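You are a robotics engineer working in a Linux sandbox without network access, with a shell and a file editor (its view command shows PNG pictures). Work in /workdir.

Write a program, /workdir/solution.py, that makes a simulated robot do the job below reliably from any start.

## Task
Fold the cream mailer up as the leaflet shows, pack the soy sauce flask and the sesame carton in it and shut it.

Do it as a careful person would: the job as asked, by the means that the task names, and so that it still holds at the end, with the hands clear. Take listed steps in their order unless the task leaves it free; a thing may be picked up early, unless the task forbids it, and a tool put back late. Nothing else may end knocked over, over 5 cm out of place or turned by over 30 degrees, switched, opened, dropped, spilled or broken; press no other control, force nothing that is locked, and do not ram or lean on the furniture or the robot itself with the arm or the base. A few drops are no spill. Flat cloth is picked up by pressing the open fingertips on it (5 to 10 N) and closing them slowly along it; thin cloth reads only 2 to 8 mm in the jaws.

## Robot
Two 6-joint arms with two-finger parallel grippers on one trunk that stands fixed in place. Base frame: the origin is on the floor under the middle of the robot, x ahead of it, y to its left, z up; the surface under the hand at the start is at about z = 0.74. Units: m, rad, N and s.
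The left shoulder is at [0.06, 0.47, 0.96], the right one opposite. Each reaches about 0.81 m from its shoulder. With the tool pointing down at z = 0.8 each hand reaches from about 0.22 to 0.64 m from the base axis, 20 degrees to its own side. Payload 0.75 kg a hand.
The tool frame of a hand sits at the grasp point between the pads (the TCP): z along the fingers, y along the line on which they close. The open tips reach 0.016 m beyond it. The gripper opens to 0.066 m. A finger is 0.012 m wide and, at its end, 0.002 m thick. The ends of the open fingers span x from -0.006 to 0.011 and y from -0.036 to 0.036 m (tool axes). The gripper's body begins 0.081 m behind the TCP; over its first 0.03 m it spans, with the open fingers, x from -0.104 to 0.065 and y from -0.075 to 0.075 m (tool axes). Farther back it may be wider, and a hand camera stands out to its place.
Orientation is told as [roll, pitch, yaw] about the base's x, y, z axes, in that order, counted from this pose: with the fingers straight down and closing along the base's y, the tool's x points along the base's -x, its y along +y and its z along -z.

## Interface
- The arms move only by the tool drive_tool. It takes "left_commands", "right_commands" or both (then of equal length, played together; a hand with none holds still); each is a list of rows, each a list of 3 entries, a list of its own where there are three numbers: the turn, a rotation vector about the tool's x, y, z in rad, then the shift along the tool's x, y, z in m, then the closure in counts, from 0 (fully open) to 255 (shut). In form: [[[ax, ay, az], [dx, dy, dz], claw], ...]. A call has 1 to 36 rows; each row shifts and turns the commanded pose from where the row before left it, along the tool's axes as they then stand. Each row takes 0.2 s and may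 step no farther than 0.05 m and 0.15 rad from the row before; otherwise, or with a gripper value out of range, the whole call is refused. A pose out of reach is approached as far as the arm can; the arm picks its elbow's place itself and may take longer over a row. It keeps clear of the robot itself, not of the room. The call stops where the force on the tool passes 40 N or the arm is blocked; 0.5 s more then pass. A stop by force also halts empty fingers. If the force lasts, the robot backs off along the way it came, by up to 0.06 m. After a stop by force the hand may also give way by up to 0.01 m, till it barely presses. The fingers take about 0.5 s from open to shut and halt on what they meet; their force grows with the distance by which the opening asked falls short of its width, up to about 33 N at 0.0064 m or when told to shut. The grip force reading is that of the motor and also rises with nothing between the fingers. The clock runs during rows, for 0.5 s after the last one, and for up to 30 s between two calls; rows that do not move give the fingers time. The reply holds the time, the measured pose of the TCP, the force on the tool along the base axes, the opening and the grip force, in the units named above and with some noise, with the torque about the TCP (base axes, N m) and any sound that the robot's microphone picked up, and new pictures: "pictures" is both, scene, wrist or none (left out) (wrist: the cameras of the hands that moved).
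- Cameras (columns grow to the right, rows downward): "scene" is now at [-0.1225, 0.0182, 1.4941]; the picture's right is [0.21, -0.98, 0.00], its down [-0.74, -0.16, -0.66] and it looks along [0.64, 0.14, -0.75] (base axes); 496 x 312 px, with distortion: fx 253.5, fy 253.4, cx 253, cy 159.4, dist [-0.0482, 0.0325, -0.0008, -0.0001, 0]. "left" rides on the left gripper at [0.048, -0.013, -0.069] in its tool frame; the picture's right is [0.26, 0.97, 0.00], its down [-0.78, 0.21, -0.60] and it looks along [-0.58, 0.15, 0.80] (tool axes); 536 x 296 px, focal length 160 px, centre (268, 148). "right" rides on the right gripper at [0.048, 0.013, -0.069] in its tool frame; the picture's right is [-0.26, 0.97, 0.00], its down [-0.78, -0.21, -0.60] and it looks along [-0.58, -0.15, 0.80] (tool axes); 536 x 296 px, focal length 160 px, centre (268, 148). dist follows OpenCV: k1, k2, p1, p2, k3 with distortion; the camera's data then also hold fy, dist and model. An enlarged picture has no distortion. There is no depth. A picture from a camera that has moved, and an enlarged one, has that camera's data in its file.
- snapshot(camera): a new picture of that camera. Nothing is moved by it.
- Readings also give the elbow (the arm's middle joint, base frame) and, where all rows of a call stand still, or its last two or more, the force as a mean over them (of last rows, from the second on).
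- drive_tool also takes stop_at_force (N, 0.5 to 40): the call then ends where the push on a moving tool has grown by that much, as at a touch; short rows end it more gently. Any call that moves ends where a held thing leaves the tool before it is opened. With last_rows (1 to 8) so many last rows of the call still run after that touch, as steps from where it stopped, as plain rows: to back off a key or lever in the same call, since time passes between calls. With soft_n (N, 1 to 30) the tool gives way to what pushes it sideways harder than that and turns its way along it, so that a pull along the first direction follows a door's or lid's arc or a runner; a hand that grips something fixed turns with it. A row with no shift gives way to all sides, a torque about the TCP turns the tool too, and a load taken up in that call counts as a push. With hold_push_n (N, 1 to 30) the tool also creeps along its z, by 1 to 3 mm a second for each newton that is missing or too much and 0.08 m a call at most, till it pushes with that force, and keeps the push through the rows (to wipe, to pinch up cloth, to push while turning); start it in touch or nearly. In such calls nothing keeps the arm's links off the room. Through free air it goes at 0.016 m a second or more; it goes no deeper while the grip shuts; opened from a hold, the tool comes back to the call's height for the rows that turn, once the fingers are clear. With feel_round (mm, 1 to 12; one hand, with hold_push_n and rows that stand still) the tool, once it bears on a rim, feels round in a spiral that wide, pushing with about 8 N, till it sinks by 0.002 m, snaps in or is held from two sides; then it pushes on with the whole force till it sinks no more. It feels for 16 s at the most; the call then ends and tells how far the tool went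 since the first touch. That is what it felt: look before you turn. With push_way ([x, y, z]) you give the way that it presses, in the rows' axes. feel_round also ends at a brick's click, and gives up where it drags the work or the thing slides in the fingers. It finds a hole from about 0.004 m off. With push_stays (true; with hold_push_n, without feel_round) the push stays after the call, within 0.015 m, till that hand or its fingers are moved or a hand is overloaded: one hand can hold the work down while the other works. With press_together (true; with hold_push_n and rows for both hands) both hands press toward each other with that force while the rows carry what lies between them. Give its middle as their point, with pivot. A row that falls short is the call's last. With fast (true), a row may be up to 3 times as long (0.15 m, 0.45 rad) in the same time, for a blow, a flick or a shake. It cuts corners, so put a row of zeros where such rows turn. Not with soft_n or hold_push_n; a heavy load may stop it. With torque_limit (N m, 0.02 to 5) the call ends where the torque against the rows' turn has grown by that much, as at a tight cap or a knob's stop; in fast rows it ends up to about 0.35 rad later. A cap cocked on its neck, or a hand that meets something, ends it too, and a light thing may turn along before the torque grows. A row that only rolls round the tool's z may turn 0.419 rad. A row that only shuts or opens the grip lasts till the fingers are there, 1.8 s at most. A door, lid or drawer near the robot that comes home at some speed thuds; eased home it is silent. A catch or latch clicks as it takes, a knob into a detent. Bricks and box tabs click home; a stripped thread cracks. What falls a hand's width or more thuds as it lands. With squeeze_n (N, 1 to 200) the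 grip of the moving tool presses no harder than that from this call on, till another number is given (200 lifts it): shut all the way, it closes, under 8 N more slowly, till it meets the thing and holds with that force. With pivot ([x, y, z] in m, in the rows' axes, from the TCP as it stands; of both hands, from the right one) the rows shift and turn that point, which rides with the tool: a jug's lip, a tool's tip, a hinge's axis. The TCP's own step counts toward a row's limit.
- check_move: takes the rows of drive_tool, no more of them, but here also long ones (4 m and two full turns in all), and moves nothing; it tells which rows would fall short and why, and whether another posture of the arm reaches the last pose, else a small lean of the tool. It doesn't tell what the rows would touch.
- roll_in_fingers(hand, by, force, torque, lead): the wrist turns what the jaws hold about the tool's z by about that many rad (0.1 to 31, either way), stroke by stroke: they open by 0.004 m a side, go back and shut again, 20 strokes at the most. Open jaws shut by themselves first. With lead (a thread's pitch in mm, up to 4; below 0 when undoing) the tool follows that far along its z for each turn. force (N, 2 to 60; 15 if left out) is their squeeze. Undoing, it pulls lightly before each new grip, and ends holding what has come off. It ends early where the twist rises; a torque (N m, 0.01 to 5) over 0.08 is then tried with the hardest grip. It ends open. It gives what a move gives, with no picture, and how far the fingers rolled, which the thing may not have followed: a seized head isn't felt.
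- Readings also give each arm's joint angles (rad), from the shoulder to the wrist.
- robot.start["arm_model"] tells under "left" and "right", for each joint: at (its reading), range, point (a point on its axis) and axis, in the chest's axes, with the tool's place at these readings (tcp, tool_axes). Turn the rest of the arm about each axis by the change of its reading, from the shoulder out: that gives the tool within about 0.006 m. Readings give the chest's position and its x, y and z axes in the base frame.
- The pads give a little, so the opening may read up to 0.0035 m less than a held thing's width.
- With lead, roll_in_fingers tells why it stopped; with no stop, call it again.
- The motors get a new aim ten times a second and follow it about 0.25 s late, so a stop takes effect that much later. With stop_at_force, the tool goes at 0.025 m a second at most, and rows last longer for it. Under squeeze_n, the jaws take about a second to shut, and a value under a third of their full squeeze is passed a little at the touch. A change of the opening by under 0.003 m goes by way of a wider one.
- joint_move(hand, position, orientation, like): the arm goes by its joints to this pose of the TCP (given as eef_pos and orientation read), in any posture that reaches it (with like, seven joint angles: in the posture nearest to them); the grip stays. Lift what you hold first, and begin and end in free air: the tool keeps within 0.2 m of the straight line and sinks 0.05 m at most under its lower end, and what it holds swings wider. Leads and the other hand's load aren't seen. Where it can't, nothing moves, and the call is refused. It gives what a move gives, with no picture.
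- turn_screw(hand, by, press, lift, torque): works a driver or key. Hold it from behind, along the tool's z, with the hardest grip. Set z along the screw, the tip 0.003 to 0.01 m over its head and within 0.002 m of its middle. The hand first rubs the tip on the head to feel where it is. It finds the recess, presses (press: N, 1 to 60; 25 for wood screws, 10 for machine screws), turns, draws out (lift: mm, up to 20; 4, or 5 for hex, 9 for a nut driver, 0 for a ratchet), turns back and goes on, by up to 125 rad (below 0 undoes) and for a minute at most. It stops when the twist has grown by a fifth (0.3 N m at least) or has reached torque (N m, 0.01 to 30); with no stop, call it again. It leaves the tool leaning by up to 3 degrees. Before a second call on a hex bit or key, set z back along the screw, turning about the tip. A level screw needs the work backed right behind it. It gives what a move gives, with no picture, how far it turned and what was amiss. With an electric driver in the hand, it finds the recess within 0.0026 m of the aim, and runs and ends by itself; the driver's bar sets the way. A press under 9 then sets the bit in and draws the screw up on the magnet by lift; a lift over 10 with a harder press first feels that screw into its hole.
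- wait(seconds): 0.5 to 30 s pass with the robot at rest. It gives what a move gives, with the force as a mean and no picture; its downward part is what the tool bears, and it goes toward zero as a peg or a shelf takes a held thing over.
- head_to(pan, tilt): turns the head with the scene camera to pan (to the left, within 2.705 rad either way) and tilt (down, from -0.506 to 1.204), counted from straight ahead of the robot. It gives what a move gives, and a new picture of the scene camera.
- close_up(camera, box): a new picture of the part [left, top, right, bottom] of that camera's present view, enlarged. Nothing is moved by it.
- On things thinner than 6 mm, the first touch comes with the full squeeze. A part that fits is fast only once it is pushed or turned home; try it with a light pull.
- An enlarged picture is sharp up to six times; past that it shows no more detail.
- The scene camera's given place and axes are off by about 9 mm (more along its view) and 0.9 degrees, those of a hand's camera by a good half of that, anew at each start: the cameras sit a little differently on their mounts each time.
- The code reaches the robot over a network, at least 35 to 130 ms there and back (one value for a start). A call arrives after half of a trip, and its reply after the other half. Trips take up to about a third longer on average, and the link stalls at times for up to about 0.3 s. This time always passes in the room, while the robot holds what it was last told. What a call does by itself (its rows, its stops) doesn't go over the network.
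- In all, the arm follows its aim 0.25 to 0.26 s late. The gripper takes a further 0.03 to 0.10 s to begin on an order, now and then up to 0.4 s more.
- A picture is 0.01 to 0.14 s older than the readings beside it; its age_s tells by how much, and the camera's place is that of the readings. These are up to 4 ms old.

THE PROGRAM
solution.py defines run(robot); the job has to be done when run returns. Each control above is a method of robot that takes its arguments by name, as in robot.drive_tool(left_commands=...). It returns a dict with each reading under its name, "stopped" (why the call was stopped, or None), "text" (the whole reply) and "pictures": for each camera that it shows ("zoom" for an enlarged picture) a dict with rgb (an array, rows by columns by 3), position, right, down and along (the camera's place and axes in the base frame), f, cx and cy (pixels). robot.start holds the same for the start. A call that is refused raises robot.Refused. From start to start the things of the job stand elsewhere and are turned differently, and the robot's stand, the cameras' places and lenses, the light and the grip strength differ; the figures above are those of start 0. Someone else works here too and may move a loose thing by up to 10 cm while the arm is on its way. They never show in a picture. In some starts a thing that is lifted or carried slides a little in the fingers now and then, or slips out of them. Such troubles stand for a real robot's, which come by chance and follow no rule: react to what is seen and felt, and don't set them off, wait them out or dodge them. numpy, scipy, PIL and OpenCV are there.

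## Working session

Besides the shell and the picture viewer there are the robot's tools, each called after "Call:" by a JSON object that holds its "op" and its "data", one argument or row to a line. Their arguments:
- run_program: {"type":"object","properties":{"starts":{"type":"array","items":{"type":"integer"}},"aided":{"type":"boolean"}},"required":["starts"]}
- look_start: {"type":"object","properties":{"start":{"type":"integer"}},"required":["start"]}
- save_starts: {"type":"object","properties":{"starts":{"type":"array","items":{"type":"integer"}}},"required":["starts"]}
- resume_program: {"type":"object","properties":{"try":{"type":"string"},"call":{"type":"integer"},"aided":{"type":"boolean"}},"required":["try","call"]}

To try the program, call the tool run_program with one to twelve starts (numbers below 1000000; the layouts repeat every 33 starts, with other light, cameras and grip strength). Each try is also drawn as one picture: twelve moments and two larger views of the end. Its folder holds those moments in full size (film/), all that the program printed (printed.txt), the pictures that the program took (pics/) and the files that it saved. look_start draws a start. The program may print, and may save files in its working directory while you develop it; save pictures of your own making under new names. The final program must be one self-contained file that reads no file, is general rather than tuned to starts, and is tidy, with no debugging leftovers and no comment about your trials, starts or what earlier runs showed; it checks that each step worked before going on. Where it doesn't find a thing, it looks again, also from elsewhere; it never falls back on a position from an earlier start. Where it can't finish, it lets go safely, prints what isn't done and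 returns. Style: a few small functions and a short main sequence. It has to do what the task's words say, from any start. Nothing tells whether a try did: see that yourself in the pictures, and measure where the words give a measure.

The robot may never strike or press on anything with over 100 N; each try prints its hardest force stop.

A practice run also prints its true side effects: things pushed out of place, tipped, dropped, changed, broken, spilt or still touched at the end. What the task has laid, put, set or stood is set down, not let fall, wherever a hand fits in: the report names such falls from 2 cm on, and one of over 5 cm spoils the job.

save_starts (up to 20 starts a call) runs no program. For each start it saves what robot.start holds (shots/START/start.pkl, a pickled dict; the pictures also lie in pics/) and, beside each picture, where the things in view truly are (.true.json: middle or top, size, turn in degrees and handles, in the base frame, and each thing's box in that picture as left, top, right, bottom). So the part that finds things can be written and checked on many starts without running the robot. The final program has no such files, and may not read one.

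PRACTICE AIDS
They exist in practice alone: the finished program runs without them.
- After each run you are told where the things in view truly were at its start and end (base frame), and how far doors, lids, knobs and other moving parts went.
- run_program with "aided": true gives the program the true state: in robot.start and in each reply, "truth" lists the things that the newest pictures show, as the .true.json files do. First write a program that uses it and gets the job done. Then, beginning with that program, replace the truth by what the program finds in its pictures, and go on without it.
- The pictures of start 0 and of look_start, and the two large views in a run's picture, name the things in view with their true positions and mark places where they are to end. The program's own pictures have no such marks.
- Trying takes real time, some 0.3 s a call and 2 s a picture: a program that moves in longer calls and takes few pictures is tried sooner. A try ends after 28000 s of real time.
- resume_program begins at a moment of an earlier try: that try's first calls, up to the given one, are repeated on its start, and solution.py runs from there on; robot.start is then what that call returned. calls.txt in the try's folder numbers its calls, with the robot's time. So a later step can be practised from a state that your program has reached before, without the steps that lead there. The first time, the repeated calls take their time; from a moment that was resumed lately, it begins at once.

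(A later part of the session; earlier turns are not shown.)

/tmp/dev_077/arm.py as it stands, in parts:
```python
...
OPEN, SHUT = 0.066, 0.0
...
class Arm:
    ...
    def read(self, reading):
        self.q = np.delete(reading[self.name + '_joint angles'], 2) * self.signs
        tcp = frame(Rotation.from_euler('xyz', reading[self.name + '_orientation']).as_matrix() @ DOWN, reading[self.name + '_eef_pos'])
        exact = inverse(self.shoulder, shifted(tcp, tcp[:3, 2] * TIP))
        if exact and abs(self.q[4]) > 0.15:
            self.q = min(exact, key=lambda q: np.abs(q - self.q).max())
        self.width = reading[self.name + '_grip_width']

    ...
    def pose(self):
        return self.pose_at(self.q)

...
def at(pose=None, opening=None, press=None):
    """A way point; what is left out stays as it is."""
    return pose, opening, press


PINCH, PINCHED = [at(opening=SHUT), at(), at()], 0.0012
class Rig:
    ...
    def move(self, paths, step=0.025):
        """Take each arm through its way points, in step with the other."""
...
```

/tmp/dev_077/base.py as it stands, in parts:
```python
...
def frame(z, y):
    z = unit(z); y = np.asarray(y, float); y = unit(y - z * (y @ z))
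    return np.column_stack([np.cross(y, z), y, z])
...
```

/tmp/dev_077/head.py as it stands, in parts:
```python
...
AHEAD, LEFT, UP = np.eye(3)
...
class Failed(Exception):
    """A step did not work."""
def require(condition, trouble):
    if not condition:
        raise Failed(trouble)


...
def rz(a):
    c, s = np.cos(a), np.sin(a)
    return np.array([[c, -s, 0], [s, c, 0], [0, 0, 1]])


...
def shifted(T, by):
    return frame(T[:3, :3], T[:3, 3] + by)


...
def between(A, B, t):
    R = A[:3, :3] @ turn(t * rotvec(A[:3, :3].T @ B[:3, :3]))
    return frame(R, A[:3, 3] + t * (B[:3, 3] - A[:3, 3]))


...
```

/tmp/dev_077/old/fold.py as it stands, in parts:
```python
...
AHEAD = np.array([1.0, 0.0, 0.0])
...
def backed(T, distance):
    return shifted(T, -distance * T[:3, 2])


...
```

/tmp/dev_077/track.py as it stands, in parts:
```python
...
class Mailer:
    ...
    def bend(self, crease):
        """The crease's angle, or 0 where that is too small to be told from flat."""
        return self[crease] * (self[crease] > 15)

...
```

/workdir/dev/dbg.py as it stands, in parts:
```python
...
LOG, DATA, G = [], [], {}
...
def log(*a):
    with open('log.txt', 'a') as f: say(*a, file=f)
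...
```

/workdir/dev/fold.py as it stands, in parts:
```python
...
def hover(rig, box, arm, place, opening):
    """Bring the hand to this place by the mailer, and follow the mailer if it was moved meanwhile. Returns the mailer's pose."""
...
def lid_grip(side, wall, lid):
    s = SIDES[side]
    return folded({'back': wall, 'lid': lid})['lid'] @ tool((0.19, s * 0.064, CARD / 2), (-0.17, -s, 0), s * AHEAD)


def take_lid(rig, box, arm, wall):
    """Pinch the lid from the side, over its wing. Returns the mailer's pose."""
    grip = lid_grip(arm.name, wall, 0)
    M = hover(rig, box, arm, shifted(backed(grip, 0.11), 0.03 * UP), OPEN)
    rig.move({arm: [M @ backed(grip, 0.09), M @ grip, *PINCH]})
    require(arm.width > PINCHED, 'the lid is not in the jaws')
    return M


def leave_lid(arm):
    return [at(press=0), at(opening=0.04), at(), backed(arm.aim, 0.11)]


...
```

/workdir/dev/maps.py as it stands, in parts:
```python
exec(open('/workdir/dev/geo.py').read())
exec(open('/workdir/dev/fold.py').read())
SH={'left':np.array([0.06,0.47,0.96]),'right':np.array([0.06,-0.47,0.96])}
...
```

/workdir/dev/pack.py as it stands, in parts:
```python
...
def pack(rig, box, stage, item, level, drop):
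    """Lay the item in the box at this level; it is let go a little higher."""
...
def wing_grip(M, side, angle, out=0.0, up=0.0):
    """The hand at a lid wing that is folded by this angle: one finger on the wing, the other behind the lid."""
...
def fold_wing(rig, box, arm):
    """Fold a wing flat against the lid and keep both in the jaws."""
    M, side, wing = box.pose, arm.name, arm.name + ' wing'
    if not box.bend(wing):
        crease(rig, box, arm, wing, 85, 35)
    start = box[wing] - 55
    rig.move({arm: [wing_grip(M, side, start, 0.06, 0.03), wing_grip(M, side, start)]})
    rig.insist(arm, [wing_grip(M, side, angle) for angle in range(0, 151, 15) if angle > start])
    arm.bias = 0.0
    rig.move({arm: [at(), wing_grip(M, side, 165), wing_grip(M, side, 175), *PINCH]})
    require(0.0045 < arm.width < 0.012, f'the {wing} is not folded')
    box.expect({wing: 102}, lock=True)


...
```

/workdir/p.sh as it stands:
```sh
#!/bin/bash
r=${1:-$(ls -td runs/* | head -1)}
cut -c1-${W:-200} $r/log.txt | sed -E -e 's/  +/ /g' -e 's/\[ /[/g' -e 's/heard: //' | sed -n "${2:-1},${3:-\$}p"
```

Call:
{"op": "run_program", "data": {
  "starts": [504,330,445],
  "aided": true
}}

```text
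start 504: the program ran to its end; ended at 612 s after 394 calls; force stops 0; side effects: none; picture: runs/078_start504/film.png
truly, at the start (base frame, m): cream mailer middle [0.471, 0.287, 0.741], turned -64.0 degrees; soy sauce flask middle [0.619, -0.222, 0.759], turned -172.0 degrees; cream mailer inside top [0.474, 0.289, 0.743], turned -64.0 degrees; sesame carton middle [0.533, -0.233, 0.758], turned -179.0 degrees; cream mailer front wall middle [0.388, 0.248, 0.741], turned to 0.0 degrees (shut 90.0, open 0.0); cream mailer left front ear middle [0.336, 0.357, 0.741], turned to -0.0 degrees (shut 90.0, open 0.0); cream mailer left outer wall middle [0.414, 0.406, 0.741], turned to -0.0 degrees (shut 90.0, open 0.0); cream mailer right front ear middle [0.441, 0.139, 0.741], turned to -0.0 degrees (shut 90.0, open 0.0); cream mailer left wall top middle [0.398, 0.44, 0.741], turned to 0.0 degrees (shut 90.0, open 0.0); cream mailer left inner wall middle [0.382, 0.472, 0.741], turned to 0.0 degrees (shut 90.0, open 0.0); cream mailer back wall middle [0.554, 0.328, 0.741], turned to -0.0 degrees (shut 90.0, open 0.0); cream mailer right outer wall middle [0.528, 0.169, 0.741], turned to -0.0 degrees (shut 90.0, open 0.0); cream mailer left back ear middle [0.5, 0.436, 0.741], turned to 0.0 degrees (shut 90.0, open 0.0); cream mailer right wall top middle [0.544, 0.135, 0.741], turned to 0.0 degrees (shut 90.0, open 0.0); cream mailer right back ear middle [0.606, 0.218, 0.741], turned to 0.0 degrees (shut 90.0, open 0.0); cream mailer right inner wall middle [0.56, 0.103, 0.741], turned to 0.0 degrees (shut 90.0, open 0.0)
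truly, at the end (base frame, m): cream mailer middle [0.4, 0.078, 0.741], turned -80.0 degrees; cream mailer left wall top middle [0.383, 0.171, 0.809], turned to 80.4 degrees (shut 90.0, open 0.0); cream mailer left front ear middle [0.348, 0.165, 0.776], turned to 89.5 degrees (shut 90.0, open 0.0); cream mailer left outer wall middle [0.382, 0.175, 0.775], turned to 89.7 degrees (shut 90.0, open 0.0); cream mailer left inner wall middle [0.384, 0.168, 0.777], turned to 98.9 degrees (shut 90.0, open 0.0); cream mailer left lid wing middle [0.386, 0.162, 0.781], turned to 94.0 degrees (shut 90.0, open 0.0); cream mailer lid middle [0.4, 0.078, 0.806], turned to 91.2 degrees (shut 90.0, open 0.0)
truly, parts that move: cream mailer front wall turns from 90 (shut) to 0 (open) degrees: 0 at the start, 0 to 143.3 on the way, 84.5 at the end; cream mailer left front ear turns from 90 (shut) to 0 (open) degrees: -0 at the start, -14.6 to 156 on the way, 89.5 at the end; cream mailer left outer wall turns from 90 (shut) to 0 (open) degrees: -0 at the start, -0 to 90.3 on the way, 89.7 at the end; cream mailer right front ear turns from 90 (shut) to 0 (open) degrees: -0 at the start, -14.5 to 148 on the way, 89.5 at the end; cream mailer left wall top turns from 90 (shut) to 0 (open) degrees: 0 at the start, -0.2 to 87.4 on the way, 80.4 at the end; cream mailer left inner wall turns from 90 (shut) to 0 (open) degrees: 0 at the start, 0 to 108.8 on the way, 98.9 at the end; cream mailer back wall turns from 90 (shut) to 0 (open) degrees: -0 at the start, -0 to 143.1 on the way, 91.1 at the end; cream mailer right outer wall turns from 90 (shut) to 0 (open) degrees: -0 at the start, -0.2 to 90.4 on the way, 89.6 at the end

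start 330: the program ran to its end; ended at 625 s after 393 calls; force stops 0; side effects: none; picture: runs/078_start330/film.png
truly, at the start (base frame, m): cream mailer middle [0.381, 0.134, 0.741], turned -63.0 degrees; soy sauce flask middle [0.408, -0.181, 0.759], turned -7.0 degrees; cream mailer inside top [0.385, 0.136, 0.743], turned -63.0 degrees; sesame carton middle [0.494, -0.194, 0.758], turned -14.0 degrees; yellow board middle [0.449, -0.191, 0.744], turned -10.0 degrees; cream mailer front wall middle [0.299, 0.092, 0.741], turned to 0.0 degrees (shut 90.0, open 0.0); cream mailer right inner wall middle [0.474, -0.049, 0.741], turned to 0.0 degrees (shut 90.0, open 0.0); cream mailer right front ear middle [0.355, -0.015, 0.741], turned to -0.0 degrees (shut 90.0, open 0.0); cream mailer left front ear middle [0.245, 0.201, 0.741], turned to -0.0 degrees (shut 90.0, open 0.0); cream mailer left outer wall middle [0.322, 0.252, 0.741], turned to -0.0 degrees (shut 90.0, open 0.0); cream mailer back wall middle [0.464, 0.176, 0.741], turned to -0.0 degrees (shut 90.0, open 0.0); cream mailer right wall top middle [0.458, -0.016, 0.741], turned to 0.0 degrees (shut 90.0, open 0.0); cream mailer right outer wall middle [0.441, 0.016, 0.741], turned to -0.0 degrees (shut 90.0, open 0.0); cream mailer left wall top middle [0.305, 0.285, 0.741], turned to 0.0 degrees (shut 90.0, open 0.0); cream mailer left back ear middle [0.408, 0.284, 0.741], turned to 0.0 degrees (shut 90.0, open 0.0); cream mailer right back ear middle [0.517, 0.067, 0.741], turned to 0.0 degrees (shut 90.0, open 0.0)
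truly, at the end (base frame, m): cream mailer middle [0.34, 0.114, 0.741], turned -77.0 degrees; soy sauce flask middle [0.343, 0.122, 0.754], turned -168.0 degrees; cream mailer inside top [0.344, 0.115, 0.743], turned -77.0 degrees; sesame carton middle [0.346, 0.114, 0.775], turned 13.0 degrees; cream mailer left wall top middle [0.318, 0.207, 0.809], turned to 80.7 degrees (shut 90.0, open 0.0); cream mailer left outer wall middle [0.317, 0.21, 0.775], turned to 89.7 degrees (shut 90.0, open 0.0); cream mailer left inner wall middle [0.319, 0.203, 0.777], turned to 98.6 degrees (shut 90.0, open 0.0); cream mailer left front ear middle [0.284, 0.199, 0.776], turned to 89.5 degrees (shut 90.0, open 0.0); cream mailer left lid wing middle [0.322, 0.194, 0.782], turned to 101.2 degrees (shut 90.0, open 0.0); cream mailer lid middle [0.34, 0.114, 0.806], turned to 91.2 degrees (shut 90.0, open 0.0); yellow board middle [0.449, -0.191, 0.744], turned -10.0 degrees; cream mailer back wall middle [0.396, 0.127, 0.775], turned to 91.1 degrees (shut 90.0, open 0.0); cream mailer tuck flap middle [0.285, 0.101, 0.774], turned to 88.3 degrees (shut 90.0, open 0.0); cream mailer front wall middle [0.279, 0.1, 0.775], turned to 84.9 degrees (shut 90.0, open 0.0)
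truly, parts that move: cream mailer front wall turns from 90 (shut) to 0 (open) degrees: 0 at the start, -0.2 to 143.7 on the way, 84.9 at the end; cream mailer right inner wall turns from 90 (shut) to 0 (open) degrees: 0 at the start, -0.2 to 109.4 on the way, 86.1 at the end; cream mailer right front ear turns from 90 (shut) to 0 (open) degrees: -0 at the start, -16.5 to 146.3 on the way, 89.5 at the end; cream mailer left front ear turns from 90 (shut) to 0 (open) degrees: -0 at the start, -15.7 to 159.7 on the way, 89.5 at the end; cream mailer left outer wall turns from 90 (shut) to 0 (open) degrees: -0 at the start, -0.1 to 90.4 on the way, 89.7 at the end; cream mailer back wall turns from 90 (shut) to 0 (open) degrees: -0 at the start, -0 to 143.6 on the way, 91.1 at the end; cream mailer right wall top turns from 90 (shut) to 0 (open) degrees: 0 at the start, -0.5 to 93.3 on the way, 93.3 at the end; cream mailer right outer wall turns from 90 (shut) to 0 (open) degrees: -0 at the start, -0.2 to 90.5 on the way, 89.6 at the end

start 445: the program ran to its end; ended at 605 s after 383 calls; force stops 0; side effects: none; picture: runs/078_start445/film.png
truly, at the start (base frame, m): cream mailer middle [0.359, 0.13, 0.741], turned -71.0 degrees; soy sauce flask middle [0.403, -0.256, 0.759], turned 170.0 degrees; cream mailer inside top [0.363, 0.131, 0.743], turned -71.0 degrees; sesame carton middle [0.317, -0.24, 0.758], turned 163.0 degrees; yellow board middle [0.361, -0.245, 0.744], turned 167.0 degrees; cream mailer right inner wall middle [0.427, -0.064, 0.741], turned to 0.0 degrees (shut 90.0, open 0.0); cream mailer right wall top middle [0.415, -0.03, 0.741], turned to 0.0 degrees (shut 90.0, open 0.0); cream mailer front wall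 middle [0.272, 0.099, 0.741], turned to 0.0 degrees (shut 90.0, open 0.0); teal t-shirt middle [0.687, -0.285, 0.781]; cream mailer right outer wall middle [0.403, 0.005, 0.741], turned to -0.0 degrees (shut 90.0, open 0.0); cream mailer left front ear middle [0.233, 0.214, 0.741], turned to -0.0 degrees (shut 90.0, open 0.0); cream mailer right front ear middle [0.313, -0.015, 0.741], turned to -0.0 degrees (shut 90.0, open 0.0); washing tub middle [0.695, -0.29, 0.775], turned 0.0 degrees; cream mailer left outer wall middle [0.315, 0.254, 0.741], turned to -0.0 degrees (shut 90.0, open 0.0); cream mailer back wall middle [0.446, 0.16, 0.741], turned to -0.0 degrees (shut 90.0, open 0.0); cream mailer right back ear middle [0.485, 0.045, 0.741], turned to 0.0 degrees (shut 90.0, open 0.0)
truly, at the end (base frame, m): cream mailer middle [0.362, 0.11, 0.741], turned -77.0 degrees; soy sauce flask middle [0.366, 0.107, 0.754], turned 12.0 degrees; cream mailer inside top [0.366, 0.111, 0.743], turned -77.0 degrees; sesame carton middle [0.368, 0.11, 0.775], turned 13.0 degrees; cream mailer left wall top middle [0.34, 0.203, 0.809], turned to 80.7 degrees (shut 90.0, open 0.0); cream mailer left outer wall middle [0.339, 0.206, 0.775], turned to 89.7 degrees (shut 90.0, open 0.0); cream mailer left inner wall middle [0.341, 0.199, 0.777], turned to 98.6 degrees (shut 90.0, open 0.0); cream mailer left front ear middle [0.306, 0.194, 0.776], turned to 89.5 degrees (shut 90.0, open 0.0); cream mailer left lid wing middle [0.344, 0.19, 0.782], turned to 101.2 degrees (shut 90.0, open 0.0); yellow board middle [0.361, -0.245, 0.744], turned 167.0 degrees; cream mailer lid middle [0.363, 0.11, 0.806], turned to 91.2 degrees (shut 90.0, open 0.0); cream mailer back wall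 middle [0.419, 0.123, 0.775], turned to 91.1 degrees (shut 90.0, open 0.0); cream mailer tuck flap middle [0.307, 0.097, 0.774], turned to 88.3 degrees (shut 90.0, open 0.0); cream mailer front wall middle [0.302, 0.096, 0.775], turned to 85.0 degrees (shut 90.0, open 0.0)
truly, parts that move: cream mailer right inner wall turns from 90 (shut) to 0 (open) degrees: 0 at the start, 0 to 109.6 on the way, 86.9 at the end; cream mailer right wall top turns from 90 (shut) to 0 (open) degrees: 0 at the start, -0.4 to 94.3 on the way, 92.5 at the end; cream mailer front wall turns from 90 (shut) to 0 (open) degrees: 0 at the start, 0 to 143.9 on the way, 85 at the end; cream mailer right outer wall turns from 90 (shut) to 0 (open) degrees: -0 at the start, -0 to 90.4 on the way, 89.6 at the end; cream mailer left front ear turns from 90 (shut) to 0 (open) degrees: -0 at the start, -16.2 to 163 on the way, 89.5 at the end; cream mailer right front ear turns from 90 (shut) to 0 (open) degrees: -0 at the start, -17 to 147 on the way, 89.5 at the end; cream mailer left outer wall turns from 90 (shut) to 0 (open) degrees: -0 at the start, -0 to 90.3 on the way, 89.7 at the end; cream mailer back wall turns from 90 (shut) to 0 (open) degrees: -0 at the start, -0 to 143.9 on the way, 91.1 at the end
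```

```bash
cd /workdir && W=125 ./p.sh runs/078_start504 | grep -E "P front|P wing|crease|hold_lid|fold_wings" | cut -c1-125; for s in 330 445; do echo == $s; W=125 ./p.sh runs/078_start$s | grep -E "P wing (-10|45|90|150)|P front (50|80)|##"; done
```

```text
 P back -28 crease -4 box -1,-1,0.2 byhand 0,-1,0.0 tip 85,-129,19 short 3,-3 w 0.0 8.4 f85 b84 l-1
 P back -10 crease 2 box -2,-2,-0.0 byhand -0,-1,-0.2 tip 76,-137,17 short 0,1 w 0.0 8.4 f85 b84 l-1
 P back 5 crease 9 box -4,-2,-0.9 byhand -2,-2,-0.5 tip 69,-138,18 short 0,3 w 0.0 8.4 f85 b84 l-1
 P back 20 crease 18 box -8,-4,-2.1 byhand -4,-3,-1.0 tip 62,-137,19 short -1,5 w 0.0 8.5 f85 b84 l-1
 P back 35 crease 32 box -8,-4,-2.5 byhand -4,-2,-1.2 tip 51,-132,21 short -3,5 w 0.0 8.5 f85 b-1 l-1
 P back 50 crease 52 box -7,-3,-2.4 byhand -4,-2,-1.0 tip 37,-125,22 short -1,5 w 0.0 8.5 f85 b-1 l-1
 P back 65 crease 64 box -6,-3,-1.9 byhand -2,-2,-0.6 tip 29,-118,23 short -1,6 w 0.0 8.5 f85 b-1 l-1
 P back 80 crease 78 box -5,-3,-1.5 byhand -2,-2,-0.4 tip 24,-108,23 short -1,4 w 0.0 8.5 f85 b-1 l-1
 P back 95 crease 88 box -3,-3,-0.9 byhand -1,-2,-0.2 tip 20,-100,23 short -1,5 w 0.0 8.5 f85 b-1 l-1
 P back 110 crease 99 box -0,-1,0.6 byhand 1,-1,0.5 tip 20,-90,26 short -3,4 w 0.0 8.4 f85 b-1 l-1
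 P back 125 crease 111 box 2,-1,1.1 byhand 2,-0,0.8 tip 22,-81,25 short -1,4 w 0.0 8.4 f85 b84 l-1
 P back 140 crease 124 box 3,-0,2.1 byhand 4,0,1.1 tip 26,-73,25 short 0,3 w 0.0 8.4 f85 b84 l-1
 P back 155 crease 137 box 5,0,2.4 byhand 5,0,1.3 tip 32,-67,24 short 1,2 w 0.0 8.4 f85 b84 l-1
 P front -28 crease -1 box -0,-0,0.8 byhand -0,-0,-0.0 tip -92,-132,19 short 2,1 w 0.0 8.4 f85 b84 l-1
 P front -10 crease -1 box -0,-0,0.8 byhand -0,-0,-0.0 tip -77,-139,20 short 2,2 w 0.0 8.4 f85 b84 l-1
 P front 5 crease 1 box -0,-0,0.8 byhand -0,-0,-0.0 tip -66,-140,20 short 2,2 w 0.0 8.4 f85 b84 l-1
 P front 20 crease 11 box 3,1,1.9 byhand 3,1,0.8 tip -57,-139,21 short 2,2 w 0.0 8.4 f85 b84 l-1
 P front 35 crease 23 box 5,2,2.6 byhand 4,2,1.3 tip -46,-136,23 short 1,3 w 0.0 8.5 f85 b84 l-1
 P front 50 crease 36 box 8,3,3.7 byhand 6,2,1.8 tip -40,-129,23 short 1,3 w 0.0 8.5 f85 b84 l-1
 P front 65 crease 50 box 8,3,3.7 byhand 6,2,1.8 tip -33,-122,22 short 0,4 w 0.0 8.5 f85 b84 l-1
 P front 80 crease 66 box 7,2,3.3 byhand 5,2,1.2 tip -27,-113,23 short -0,4 w 0.0 8.5 f85 b84 l-1
 P front 95 crease 82 box 5,2,2.6 byhand 4,2,0.8 tip -24,-102,23 short -0,4 w 0.0 8.5 f85 b84 l-1
 P front 110 crease 97 box 4,1,1.6 byhand 3,2,0.4 tip -23,-94,23 short -1,6 w 0.0 8.5 f85 b84 l-1
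 P front 125 crease 118 box 2,1,0.8 byhand 2,1,0.1 tip -25,-85,24 short -2,6 w 0.0 8.4 f85 b84 l-1
 P front 140 crease 133 box -4,-2,-0.8 byhand -2,-1,-0.9 tip -24,-73,24 short -4,5 w 0.0 8.4 f85 b84 l-1
 P front 155 crease 148 box -5,-2,-1.1 byhand -3,-1,-1.0 tip -30,-68,25 short -4,6 w 0.0 8.4 f85 b84 l-1
101 LOOK fold_wings_and_flap:1442 445s d=-3,-1,0.1 t0 | R-17,-147,102 w61.4 fit 0.88 
103 LOOK hold_lid:1436 457s d=-4,-0,-0.1 t3 li=4 | L70,66,127 w2.0 R-20,-147,104 w61.4 fit 0.86 
104 crease:1404 465s d=-7,1,-2.5 t4 | L68,64,127 w2.1 R65,-117,139 w2.1 
105 crease:1406 470s d=-6,1,-1.8 t4 rw=82 | L69,65,126 w2.0 R37,-90,140 w2.0 
106 crease:1408 473s d=-5,0,-1.6 t3 rw=40 | L69,65,126 w2.0 R45,-108,137 w35.1 
107 crease:1409 474s d=-5,0,-1.6 t3 | L69,65,126 w2.0 R29,-181,174 w35.1 
 P wing -10 crease 40 box -5,0,-1.6 byhand -0,0,-0.0 tip 90,-121,137 short 1,-1 w 0.0 2.0 f-1 b84 l5
 P wing 15 crease 40 box -5,0,-1.6 byhand -0,0,-0.0 tip 75,-125,134 short 1,-1 w 0.0 2.0 f-1 b84 l5
 P wing 30 crease 40 box -5,0,-1.6 byhand 0,-0,0.0 tip 71,-126,134 short 0,0 w 11.2 2.0 f-1 b84 l5
 P wing 45 crease 40 box -5,0,-1.6 byhand 0,-0,0.0 tip 69,-124,135 short -1,1 w 24.0 2.0 f-1 b84 l5
 P wing 60 crease 48 box -5,-0,-1.3 byhand 0,-0,0.0 tip 65,-120,137 short -1,2 w 36.0 2.0 f-1 b84 l5
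 P wing 75 crease 64 box -5,-0,-1.3 byhand 0,-0,0.0 tip 61,-110,137 short -0,1 w 46.8 2.0 f-1 b84 l5
 P wing 90 crease 77 box -5,-0,-1.3 byhand 0,-0,0.0 tip 58,-101,137 short -0,2 w 50.6 2.0 f-1 b84 l5
 P wing 105 crease 94 box -5,-0,-1.3 byhand -0,0,0.1 tip 55,-86,142 short 0,-2 w 52.0 2.0 f-1 b84 l4
 P wing 120 crease 106 box -5,-0,-1.3 byhand -0,-0,0.2 tip 55,-77,141 short -0,0 w 49.7 2.0 f-1 b84 l4
 P wing 135 crease 117 box -5,-0,-1.3 byhand -0,0,0.0 tip 57,-69,140 short -1,2 w 43.9 2.0 f-1 b84 l4
 P wing 150 crease 136 box -7,2,-3.1 byhand -2,-0,-0.3 tip 59,-55,139 short 2,-3 w 35.6 2.7 f-1 b84 l4
 P wing 165 crease 154 box -9,2,-3.7 byhand -2,-0,-0.3 tip 67,-53,139 short -2,2 w 21.1 2.5 f-1 b84 l4
120 LOOK fold_wings_and_flap:1446 505s d=-4,-1,-0.0 t0 rw=172 | L58,175,150 w39.9 R66,-51,119 w7.9 fit 0.85 rw?102 
121 crease:1404 509s d=-4,-1,0.2 t0 | L69,60,213 w2.0 R65,-50,118 w8.1 
122 crease:1406 515s d=-1,1,0.2 t0 lw=-23 fl=128 | L39,61,165 w2.2 R65,-49,117 w8.1 
123 crease:1408 518s d=-1,1,0.2 t0 fl=66 lw=-8 | L37,60,194 w35.2 R65,-49,117 w8.1 
124 crease:1409 520s d=-1,1,0.3 t0 | L32,160,194 w35.2 R65,-49,117 w8.1 
125 LOOK fold_wings_and_flap:1449 520s d=-1,-0,-0.2 t0 | L34,159,194 w35.2 R65,-50,117 w8.1 fit 0.81 fl?67 rw?102 
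126 crease:1404 528s d=-1,-1,0.1 t0 lw=-0 | L65,117,131 w2.0 R65,-51,116 w8.1 
127 crease:1406 533s d=-3,-1,0.7 t0 lw=84 | L33,89,132 w2.4 R64,-50,115 w8.1 
128 crease:1408 536s d=-4,-1,0.7 t0 lw=41 | L44,109,133 w35.2 R64,-50,115 w8.1 
129 crease:1409 538s d=-4,-1,0.6 t0 | L31,181,172 w35.2 R64,-50,115 w8.1 
 P wing -10 crease 41 box -4,-1,0.7 byhand 0,-0,-0.0 tip 86,124,134 short 2,-0 w 0.0 8.1 f-1 b84 l3
 P wing 15 crease 41 box -4,-1,0.7 byhand 0,-0,-0.0 tip 73,129,134 short 1,-1 w 0.0 8.1 f-1 b84 l3
 P wing 30 crease 41 box -4,-1,0.7 byhand 0,-0,-0.0 tip 68,129,134 short 1,-1 w 11.1 8.1 f-1 b84 l3
 P wing 45 crease 41 box -4,-1,0.7 byhand 0,0,-0.1 tip 63,126,136 short 2,-1 w 23.7 8.1 f-1 b84 l3
 P wing 60 crease 45 box -4,-1,0.7 byhand 0,0,-0.1 tip 61,120,136 short 1,-1 w 36.0 8.1 f-1 b84 l3
 P wing 75 crease 59 box -4,-1,0.7 byhand 0,0,-0.1 tip 59,113,138 short -0,-2 w 46.9 8.1 f-1 b84 l3
 P wing 90 crease 76 box -4,-1,0.7 byhand -0,0,-0.1 tip 56,102,139 short -0,-2 w 50.8 8.1 f-1 b84 l3
 P wing 105 crease 93 box -4,-1,0.7 byhand -0,0,0.0 tip 53,90,135 short 1,-0 w 52.0 8.1 f-1 b84 l4
 P wing 120 crease 108 box -5,-1,0.9 byhand -0,0,-0.1 tip 55,79,135 short -0,-1 w 49.5 8.1 f-1 b84 l3
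 P wing 135 crease 121 box -4,-1,0.7 byhand -0,0,-0.1 tip 53,70,134 short 1,-2 w 43.6 8.1 f-1 b84 l3
 P wing 150 crease 138 box -4,-1,0.7 byhand -0,-0,0.0 tip 54,59,134 short 2,0 w 31.5 8.1 f-1 b84 l3
 P wing 165 crease 150 box -6,-2,2.2 byhand -1,0,0.1 tip 58,52,134 short 3,-0 w 27.0 8.2 f-1 b84 l3
== 330
 P front 50 crease 40 box 7,3,3.2 byhand 4,1,1.4 tip -41,-127,23 short 3,-0 w 0.0 8.7 f85 b84 l-1
 P front 80 crease 67 box 7,3,3.0 byhand 4,1,1.2 tip -27,-113,24 short -0,4 w 0.0 8.7 f85 b84 l-1
 P wing -10 crease 40 box -4,1,-1.6 byhand 0,0,-0.0 tip 89,-122,139 short 1,-1 w 0.0 2.2 f-1 b85 l4
 P wing 45 crease 40 box -4,1,-1.6 byhand 0,-0,-0.0 tip 66,-125,138 short 1,0 w 24.1 2.2 f-1 b85 l4
 P wing 90 crease 77 box -4,1,-1.6 byhand -0,0,-0.0 tip 59,-101,141 short -1,1 w 50.9 2.2 f-1 b85 l3
 P wing 150 crease 135 box -5,2,-1.9 byhand -0,0,0.0 tip 56,-56,139 short 2,-3 w 37.4 2.2 f-1 b85 l3
 P wing -10 crease 41 box -6,1,-0.2 byhand 0,0,-0.0 tip 88,123,132 short -1,1 w 0.0 7.2 f-1 b84 l4
 P wing 45 crease 41 box -6,1,-0.2 byhand -0,0,0.0 tip 63,124,135 short 1,1 w 23.9 7.2 f-1 b84 l4
 P wing 90 crease 78 box -6,1,-0.2 byhand 0,0,-0.0 tip 59,101,139 short -3,-1 w 51.1 7.2 f-1 b84 l4
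 P wing 150 crease 139 box -5,1,-0.5 byhand 0,-0,-0.1 tip 55,59,135 short 0,0 w 31.5 7.2 f-1 b84 l4
== 445
 P front 50 crease 38 box 7,2,3.1 byhand 5,1,1.6 tip -40,-127,24 short 3,1 w 0.0 8.9 f85 b-1 l-1
 P front 80 crease 68 box 6,2,2.4 byhand 4,1,0.9 tip -26,-112,26 short 0,4 w 0.0 8.9 f85 b-1 l-1
 P wing -10 crease 40 box -5,2,-2.1 byhand 0,-0,0.0 tip 90,-121,139 short 2,-1 w 0.1 2.2 f-1 b85 l4
 P wing 45 crease 40 box -5,2,-2.1 byhand -0,-0,0.0 tip 69,-124,135 short 0,-0 w 23.8 2.2 f-1 b85 l4
 P wing 90 crease 74 box -5,2,-2.1 byhand 0,-0,0.1 tip 62,-102,140 short -3,2 w 51.1 2.2 f-1 b85 l3
 P wing 150 crease 136 box -4,1,-1.6 byhand 0,-0,0.1 tip 56,-57,138 short 1,-1 w 34.7 2.2 f-1 b85 l3
 P wing -10 crease 41 box -3,0,0.1 byhand 0,-0,-0.0 tip 83,124,134 short 1,-0 w 0.1 8.0 f-1 b85 l4
 P wing 45 crease 41 box -3,0,0.1 byhand -0,-0,0.1 tip 61,125,137 short 1,-1 w 24.0 8.0 f-1 b85 l4
 P wing 90 crease 76 box -3,0,0.1 byhand -0,-0,0.1 tip 54,102,138 short -0,-2 w 51.0 8.0 f-1 b85 l4
 P wing 150 crease 134 box -3,0,0.1 byhand -0,-0,0.1 tip 52,60,134 short 2,-1 w 34.7 8.0 f-1 b85 l4
```

```bash
cd /workdir && cat dev/e6.py dev/e5.py | cut -c1-200; cat dev/goods.py
```

```text
def once(key):
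    if key in G: return False
    G[key] = 1; log('@@ inject', key); return True
def mode(): return G.setdefault('mode', int(abs(G['rig'].robot.start['left_eef_pos'][0]) * 1e4) % 4)
_latch = latch
def latch(rig, arm, M):
    if arm.name == 'right' and once('deaf ' + arm.name):
        note = Rig.note
        def deaf(self, reply):
            c = self.clicks; note(self, reply); self.clicks = c; return reply
        Rig.note = deaf
        try: return _latch(rig, arm, M)
        finally: Rig.note = note
    return _latch(rig, arm, M)
_check = check_ear
def check_ear(box, side, end, held=False):
    _check(box, side, end, held)
    if side == 'right' and end == ('back', 'front')[mode() % 2] and once('ear'): raise Failed('injected')

def once(key):
    if key in G: return False
    G[key] = 1; log('@@ inject', key); return True
def mode(): return G.setdefault('mode', int(abs(G['rig'].robot.start['left_eef_pos'][0]) * 1e4) % 4)
_re = raise_ear
def raise_ear(rig, box, end, dip):
    r = _re(rig, box, end, dip)
    if r and once('bite again ' + end):
        if mode() % 2 == (end == 'back'): _re(rig, box, end, dip)
        raise Failed('injected')
    return r
_latch = latch
def latch(rig, arm, M):
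    if once('deaf ' + arm.name):
        note = Rig.note
        def deaf(self, reply):
            c = self.clicks; note(self, reply); self.clicks = c; return reply
        Rig.note = deaf
        try: return _latch(rig, arm, M)
        finally: Rig.note = note
    return _latch(rig, arm, M)
@wrap(Rig, 'move')
def _(old, self, paths, *a):
    old(self, paths, *a)
    if sys._getframe(2).f_code.co_name == 'fold_right_ears' and once('slip'):
        w = self.left.width
        old(self, {self.left: [at(opening=w + (0.0002, 0.0005, 0.0008, 0.0011)[mode()]), at(), at(), at(opening=SHUT), at()]})

# ---------------------------------------------------------------- finding the goods

BOARD = 0.008
AREA, AREA_SIZE, CELL = np.array([0.17, -0.55]), (0.58, 0.85), 0.003


def colour_map(camera, height):
    """The table from above: its brightness and its log green/red and blue/green, each against the wood's."""
    view, seen = top_view(camera, AREA, AREA_SIZE, CELL, TABLE + height)
    logs = np.log(view + 4)
    colours = np.dstack([logs[..., 0], np.diff(logs)])
    wooden = seen & (colours[..., 1] < -0.09) & (colours[..., 2] < -0.2)
    return (colours - np.median(colours[wooden], 0)).transpose(2, 0, 1)


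def find_board(rig):
    """The corners of the yellow board."""
    bright, green, blue = colour_map(rig.view(), BOARD)
    yellow = cv2.morphologyEx(np.uint8((bright > -0.5) & (green > 0.025) & (blue < -0.08)), cv2.MORPH_OPEN, np.ones((3, 3)))
    count, labels, stats, _ = cv2.connectedComponentsWithStats(cv2.dilate(yellow, np.ones((15, 15))))
    require(count > 1, 'the board was not found')
    cells = np.argwhere(yellow & (labels == 1 + stats[1:, cv2.CC_STAT_AREA].argmax()))
    return AREA + CELL * cv2.boxPoints(cv2.minAreaRect(np.float32(cells)))


def close_view(rig, pose, reach=0.09):
    return rig.zoom(apply(pose, [(-reach, 0, 0), (reach, 0, 0)]))


class Item:
    """A flat thing with a white label and a patch of strong colour. Its frame: origin under its middle, x along it."""

    def __init__(self, name, outline, label, height, coloured, patch, off_middle):
        self.name, self.height = name, height
        self.coloured, self.patch = coloured, patch     # the patch's colour test and its area
        self.off_middle = off_middle                    # how far from the middle the patch may lie
        self.outline, self.label = ([np.c_[v, np.zeros(len(v))] for v in zip(*around(loop, 0.005))] for loop in (outline, label))

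    def edges(self, camera, T):
        """Its edge points as the camera sees them, with their tangents and their normals toward the darker side."""
        points, normals = self.outline
        far = ((apply(np.linalg.inv(T), camera.pose[:3, 3]) - points) * normals).sum(1) < 0
        points = np.r_[points + np.outer(np.where(far, self.height - 0.002, 0.002), UP), self.label[0] + self.height * UP]
        normals = np.r_[-normals, self.label[1]] @ T[:3, :3].T
        return apply(T, points), np.cross(UP, normals), normals

    def match(self, camera, pose, reach, sweep):
        """How well it matches the picture (0 to 1) at its best pose near the given one, and that pose."""
        for step in (0.003, 0.001):
            score, pose = Contrast(camera, pose[:3, 3], step).search(lambda T: self.edges(camera, T), pose, reach, sweep, 0.05)
            reach, sweep = 0.004, 0.1
        return score, pose

    def lies_at(self, camera, pose):
        score, seen = self.match(camera, pose, 0.018, 0.2)
        return score > 0.26 and gap(seen, pose)[0] < 0.009

    def spots(self, camera):
        """The three places where its colour shows most."""
        patches = cv2.GaussianBlur(np.float32(self.coloured(*colour_map(camera, BOARD + self.height))), (0, 0), 0.008 / CELL)
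        for _ in range(3):
            row, column = np.unravel_index(patches.argmax(), patches.shape)
            cv2.circle(patches, (int(column), int(row)), int(0.06 / CELL), 0, -1)
            yield shifted(planar(*(AREA + CELL * np.array([row, column])), 0), BOARD * UP)

    def find(self, rig):
        """Its pose on the board or on the table. Where the scene camera does not show it, the right hand's camera looks from above."""
        board = find_board(rig)
        for place in (None, (0.36, -0.28), (0.45, -0.15), (0.33, -0.1)):
            if place:
                rig.jump(rig.right, tool((*place, 0.95), lean(27, 60), UP))
            wide = rig.hand_view(rig.right) if place else rig.view()
            for spot in self.spots(wide):
                pose = self.match(wide if place else close_view(rig, spot, 0.13), spot, self.off_middle, np.pi)[1]
                pose = pose if within(board, pose[:2, 3]) else levelled(pose)
                score, pose = self.match(wide if place else close_view(rig, pose), pose, 0.015, 0.1)
                if score > 0.33:
                    return pose
        raise Failed(f'the {self.name} was not found')


def red(bright, green, blue):
    return (bright > -0.7) & (green < -0.3) & (blue > -0.2)


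def orange(bright, green, blue):
    return (bright > -0.3) & (green < -0.04) & (blue < -0.17)


FLASK = Item('soy sauce flask', whole([(-0.0595, 0.024), (0.03, 0.024), (0.03, 0.008), (0.0595, 0.01)]),
             rectangle(-0.048, -0.0185, 0.016, 0.0185), 0.022, red, 0.00035, 0.063)
CARTON = Item('sesame carton', rectangle(-0.0425, -0.026, 0.0425, 0.026),
              [(-0.0095 + 0.018 * np.cos(a), -0.018 * np.sin(a)) for a in np.arange(20) * np.pi / 10], 0.02, orange, 0.0042, 0.045)
```

```bash
cd /workdir && python3 - <<'EOF'
p='dev/fold.py'; s=open(p).read()
old=s[s.index('def take_lid'):s.index('def leave_lid')]
new='''def take_lid(rig, box, arm, wall):
    """Pinch the lid from the side, over its wing; the jaws take in a wing that is bent, too. Returns the mailer's pose."""
    grip = lid_grip(arm.name, wall, 0)
    wide = shifted(grip, -0.022 * bool(box.bend(arm.name + ' wing')) * AHEAD)
    M = hover(rig, box, arm, shifted(backed(wide, 0.11), 0.03 * UP), OPEN)
    rig.move({arm: [M @ backed(wide, 0.09), M @ wide, at(M @ grip, SHUT), at(), at()]})
    require(arm.width > PINCHED, 'the lid is not in the jaws')
    return M


'''
s=s.replace(old,new); open(p,'w').write(s)
p='dev/pack.py'; s=open(p).read()
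s=s.replace("crease(rig, box, arm, wing, 85, 35)","crease(rig, box, arm, wing, 85, 40)").replace("start = box[wing] - 55","start = box[wing] - 60")
open(p,'w').write(s)
EOF
cat > dev/e8.py <<'EOF'

def once(key):
    if key in G: return False
    G[key] = 1; log('@@ inject', key); return True
def mode(): return G.setdefault('mode', int(abs(G['rig'].robot.start['left_eef_pos'][0]) * 1e4) % 2)
_crease = crease
def crease(rig, box, arm, panel, far, rest):
    _crease(rig, box, arm, panel, far, rest)
    if 'wing' in panel and once('after crease ' + panel): raise Failed('injected')
_fold_wing = fold_wing
def fold_wing(rig, box, arm):
    known = dict(box.angles), set(box.locked)
    _fold_wing(rig, box, arm)
    if arm.name == 'left' and once('after left push'):
        box.angles['left wing'] = 40; box.locked.discard('left wing')
        L, R = rig.arms
        rig.move({L: [wing_grip(box.pose, 'left', a) for a in (160, 130, 100, 80)] + [wing_grip(box.pose, 'left', 80, 0.08, 0.02)], R: [at(press=0)]})
        M = box.pose; hold = np.linalg.inv(M) @ R.aim
        goal = M @ (frame(rz(0.2), (0, -0.04, 0)) if mode() else frame(rz(0.1), (0.035, 0.0, 0)))
        try: rig.move({R: [between(M, goal, t) @ hold for t in (0.33, 0.67, 1)]})
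        finally: raise Failed('injected')
EOF
./build.sh dbg.py e8.py
```

```text
(no output)
```

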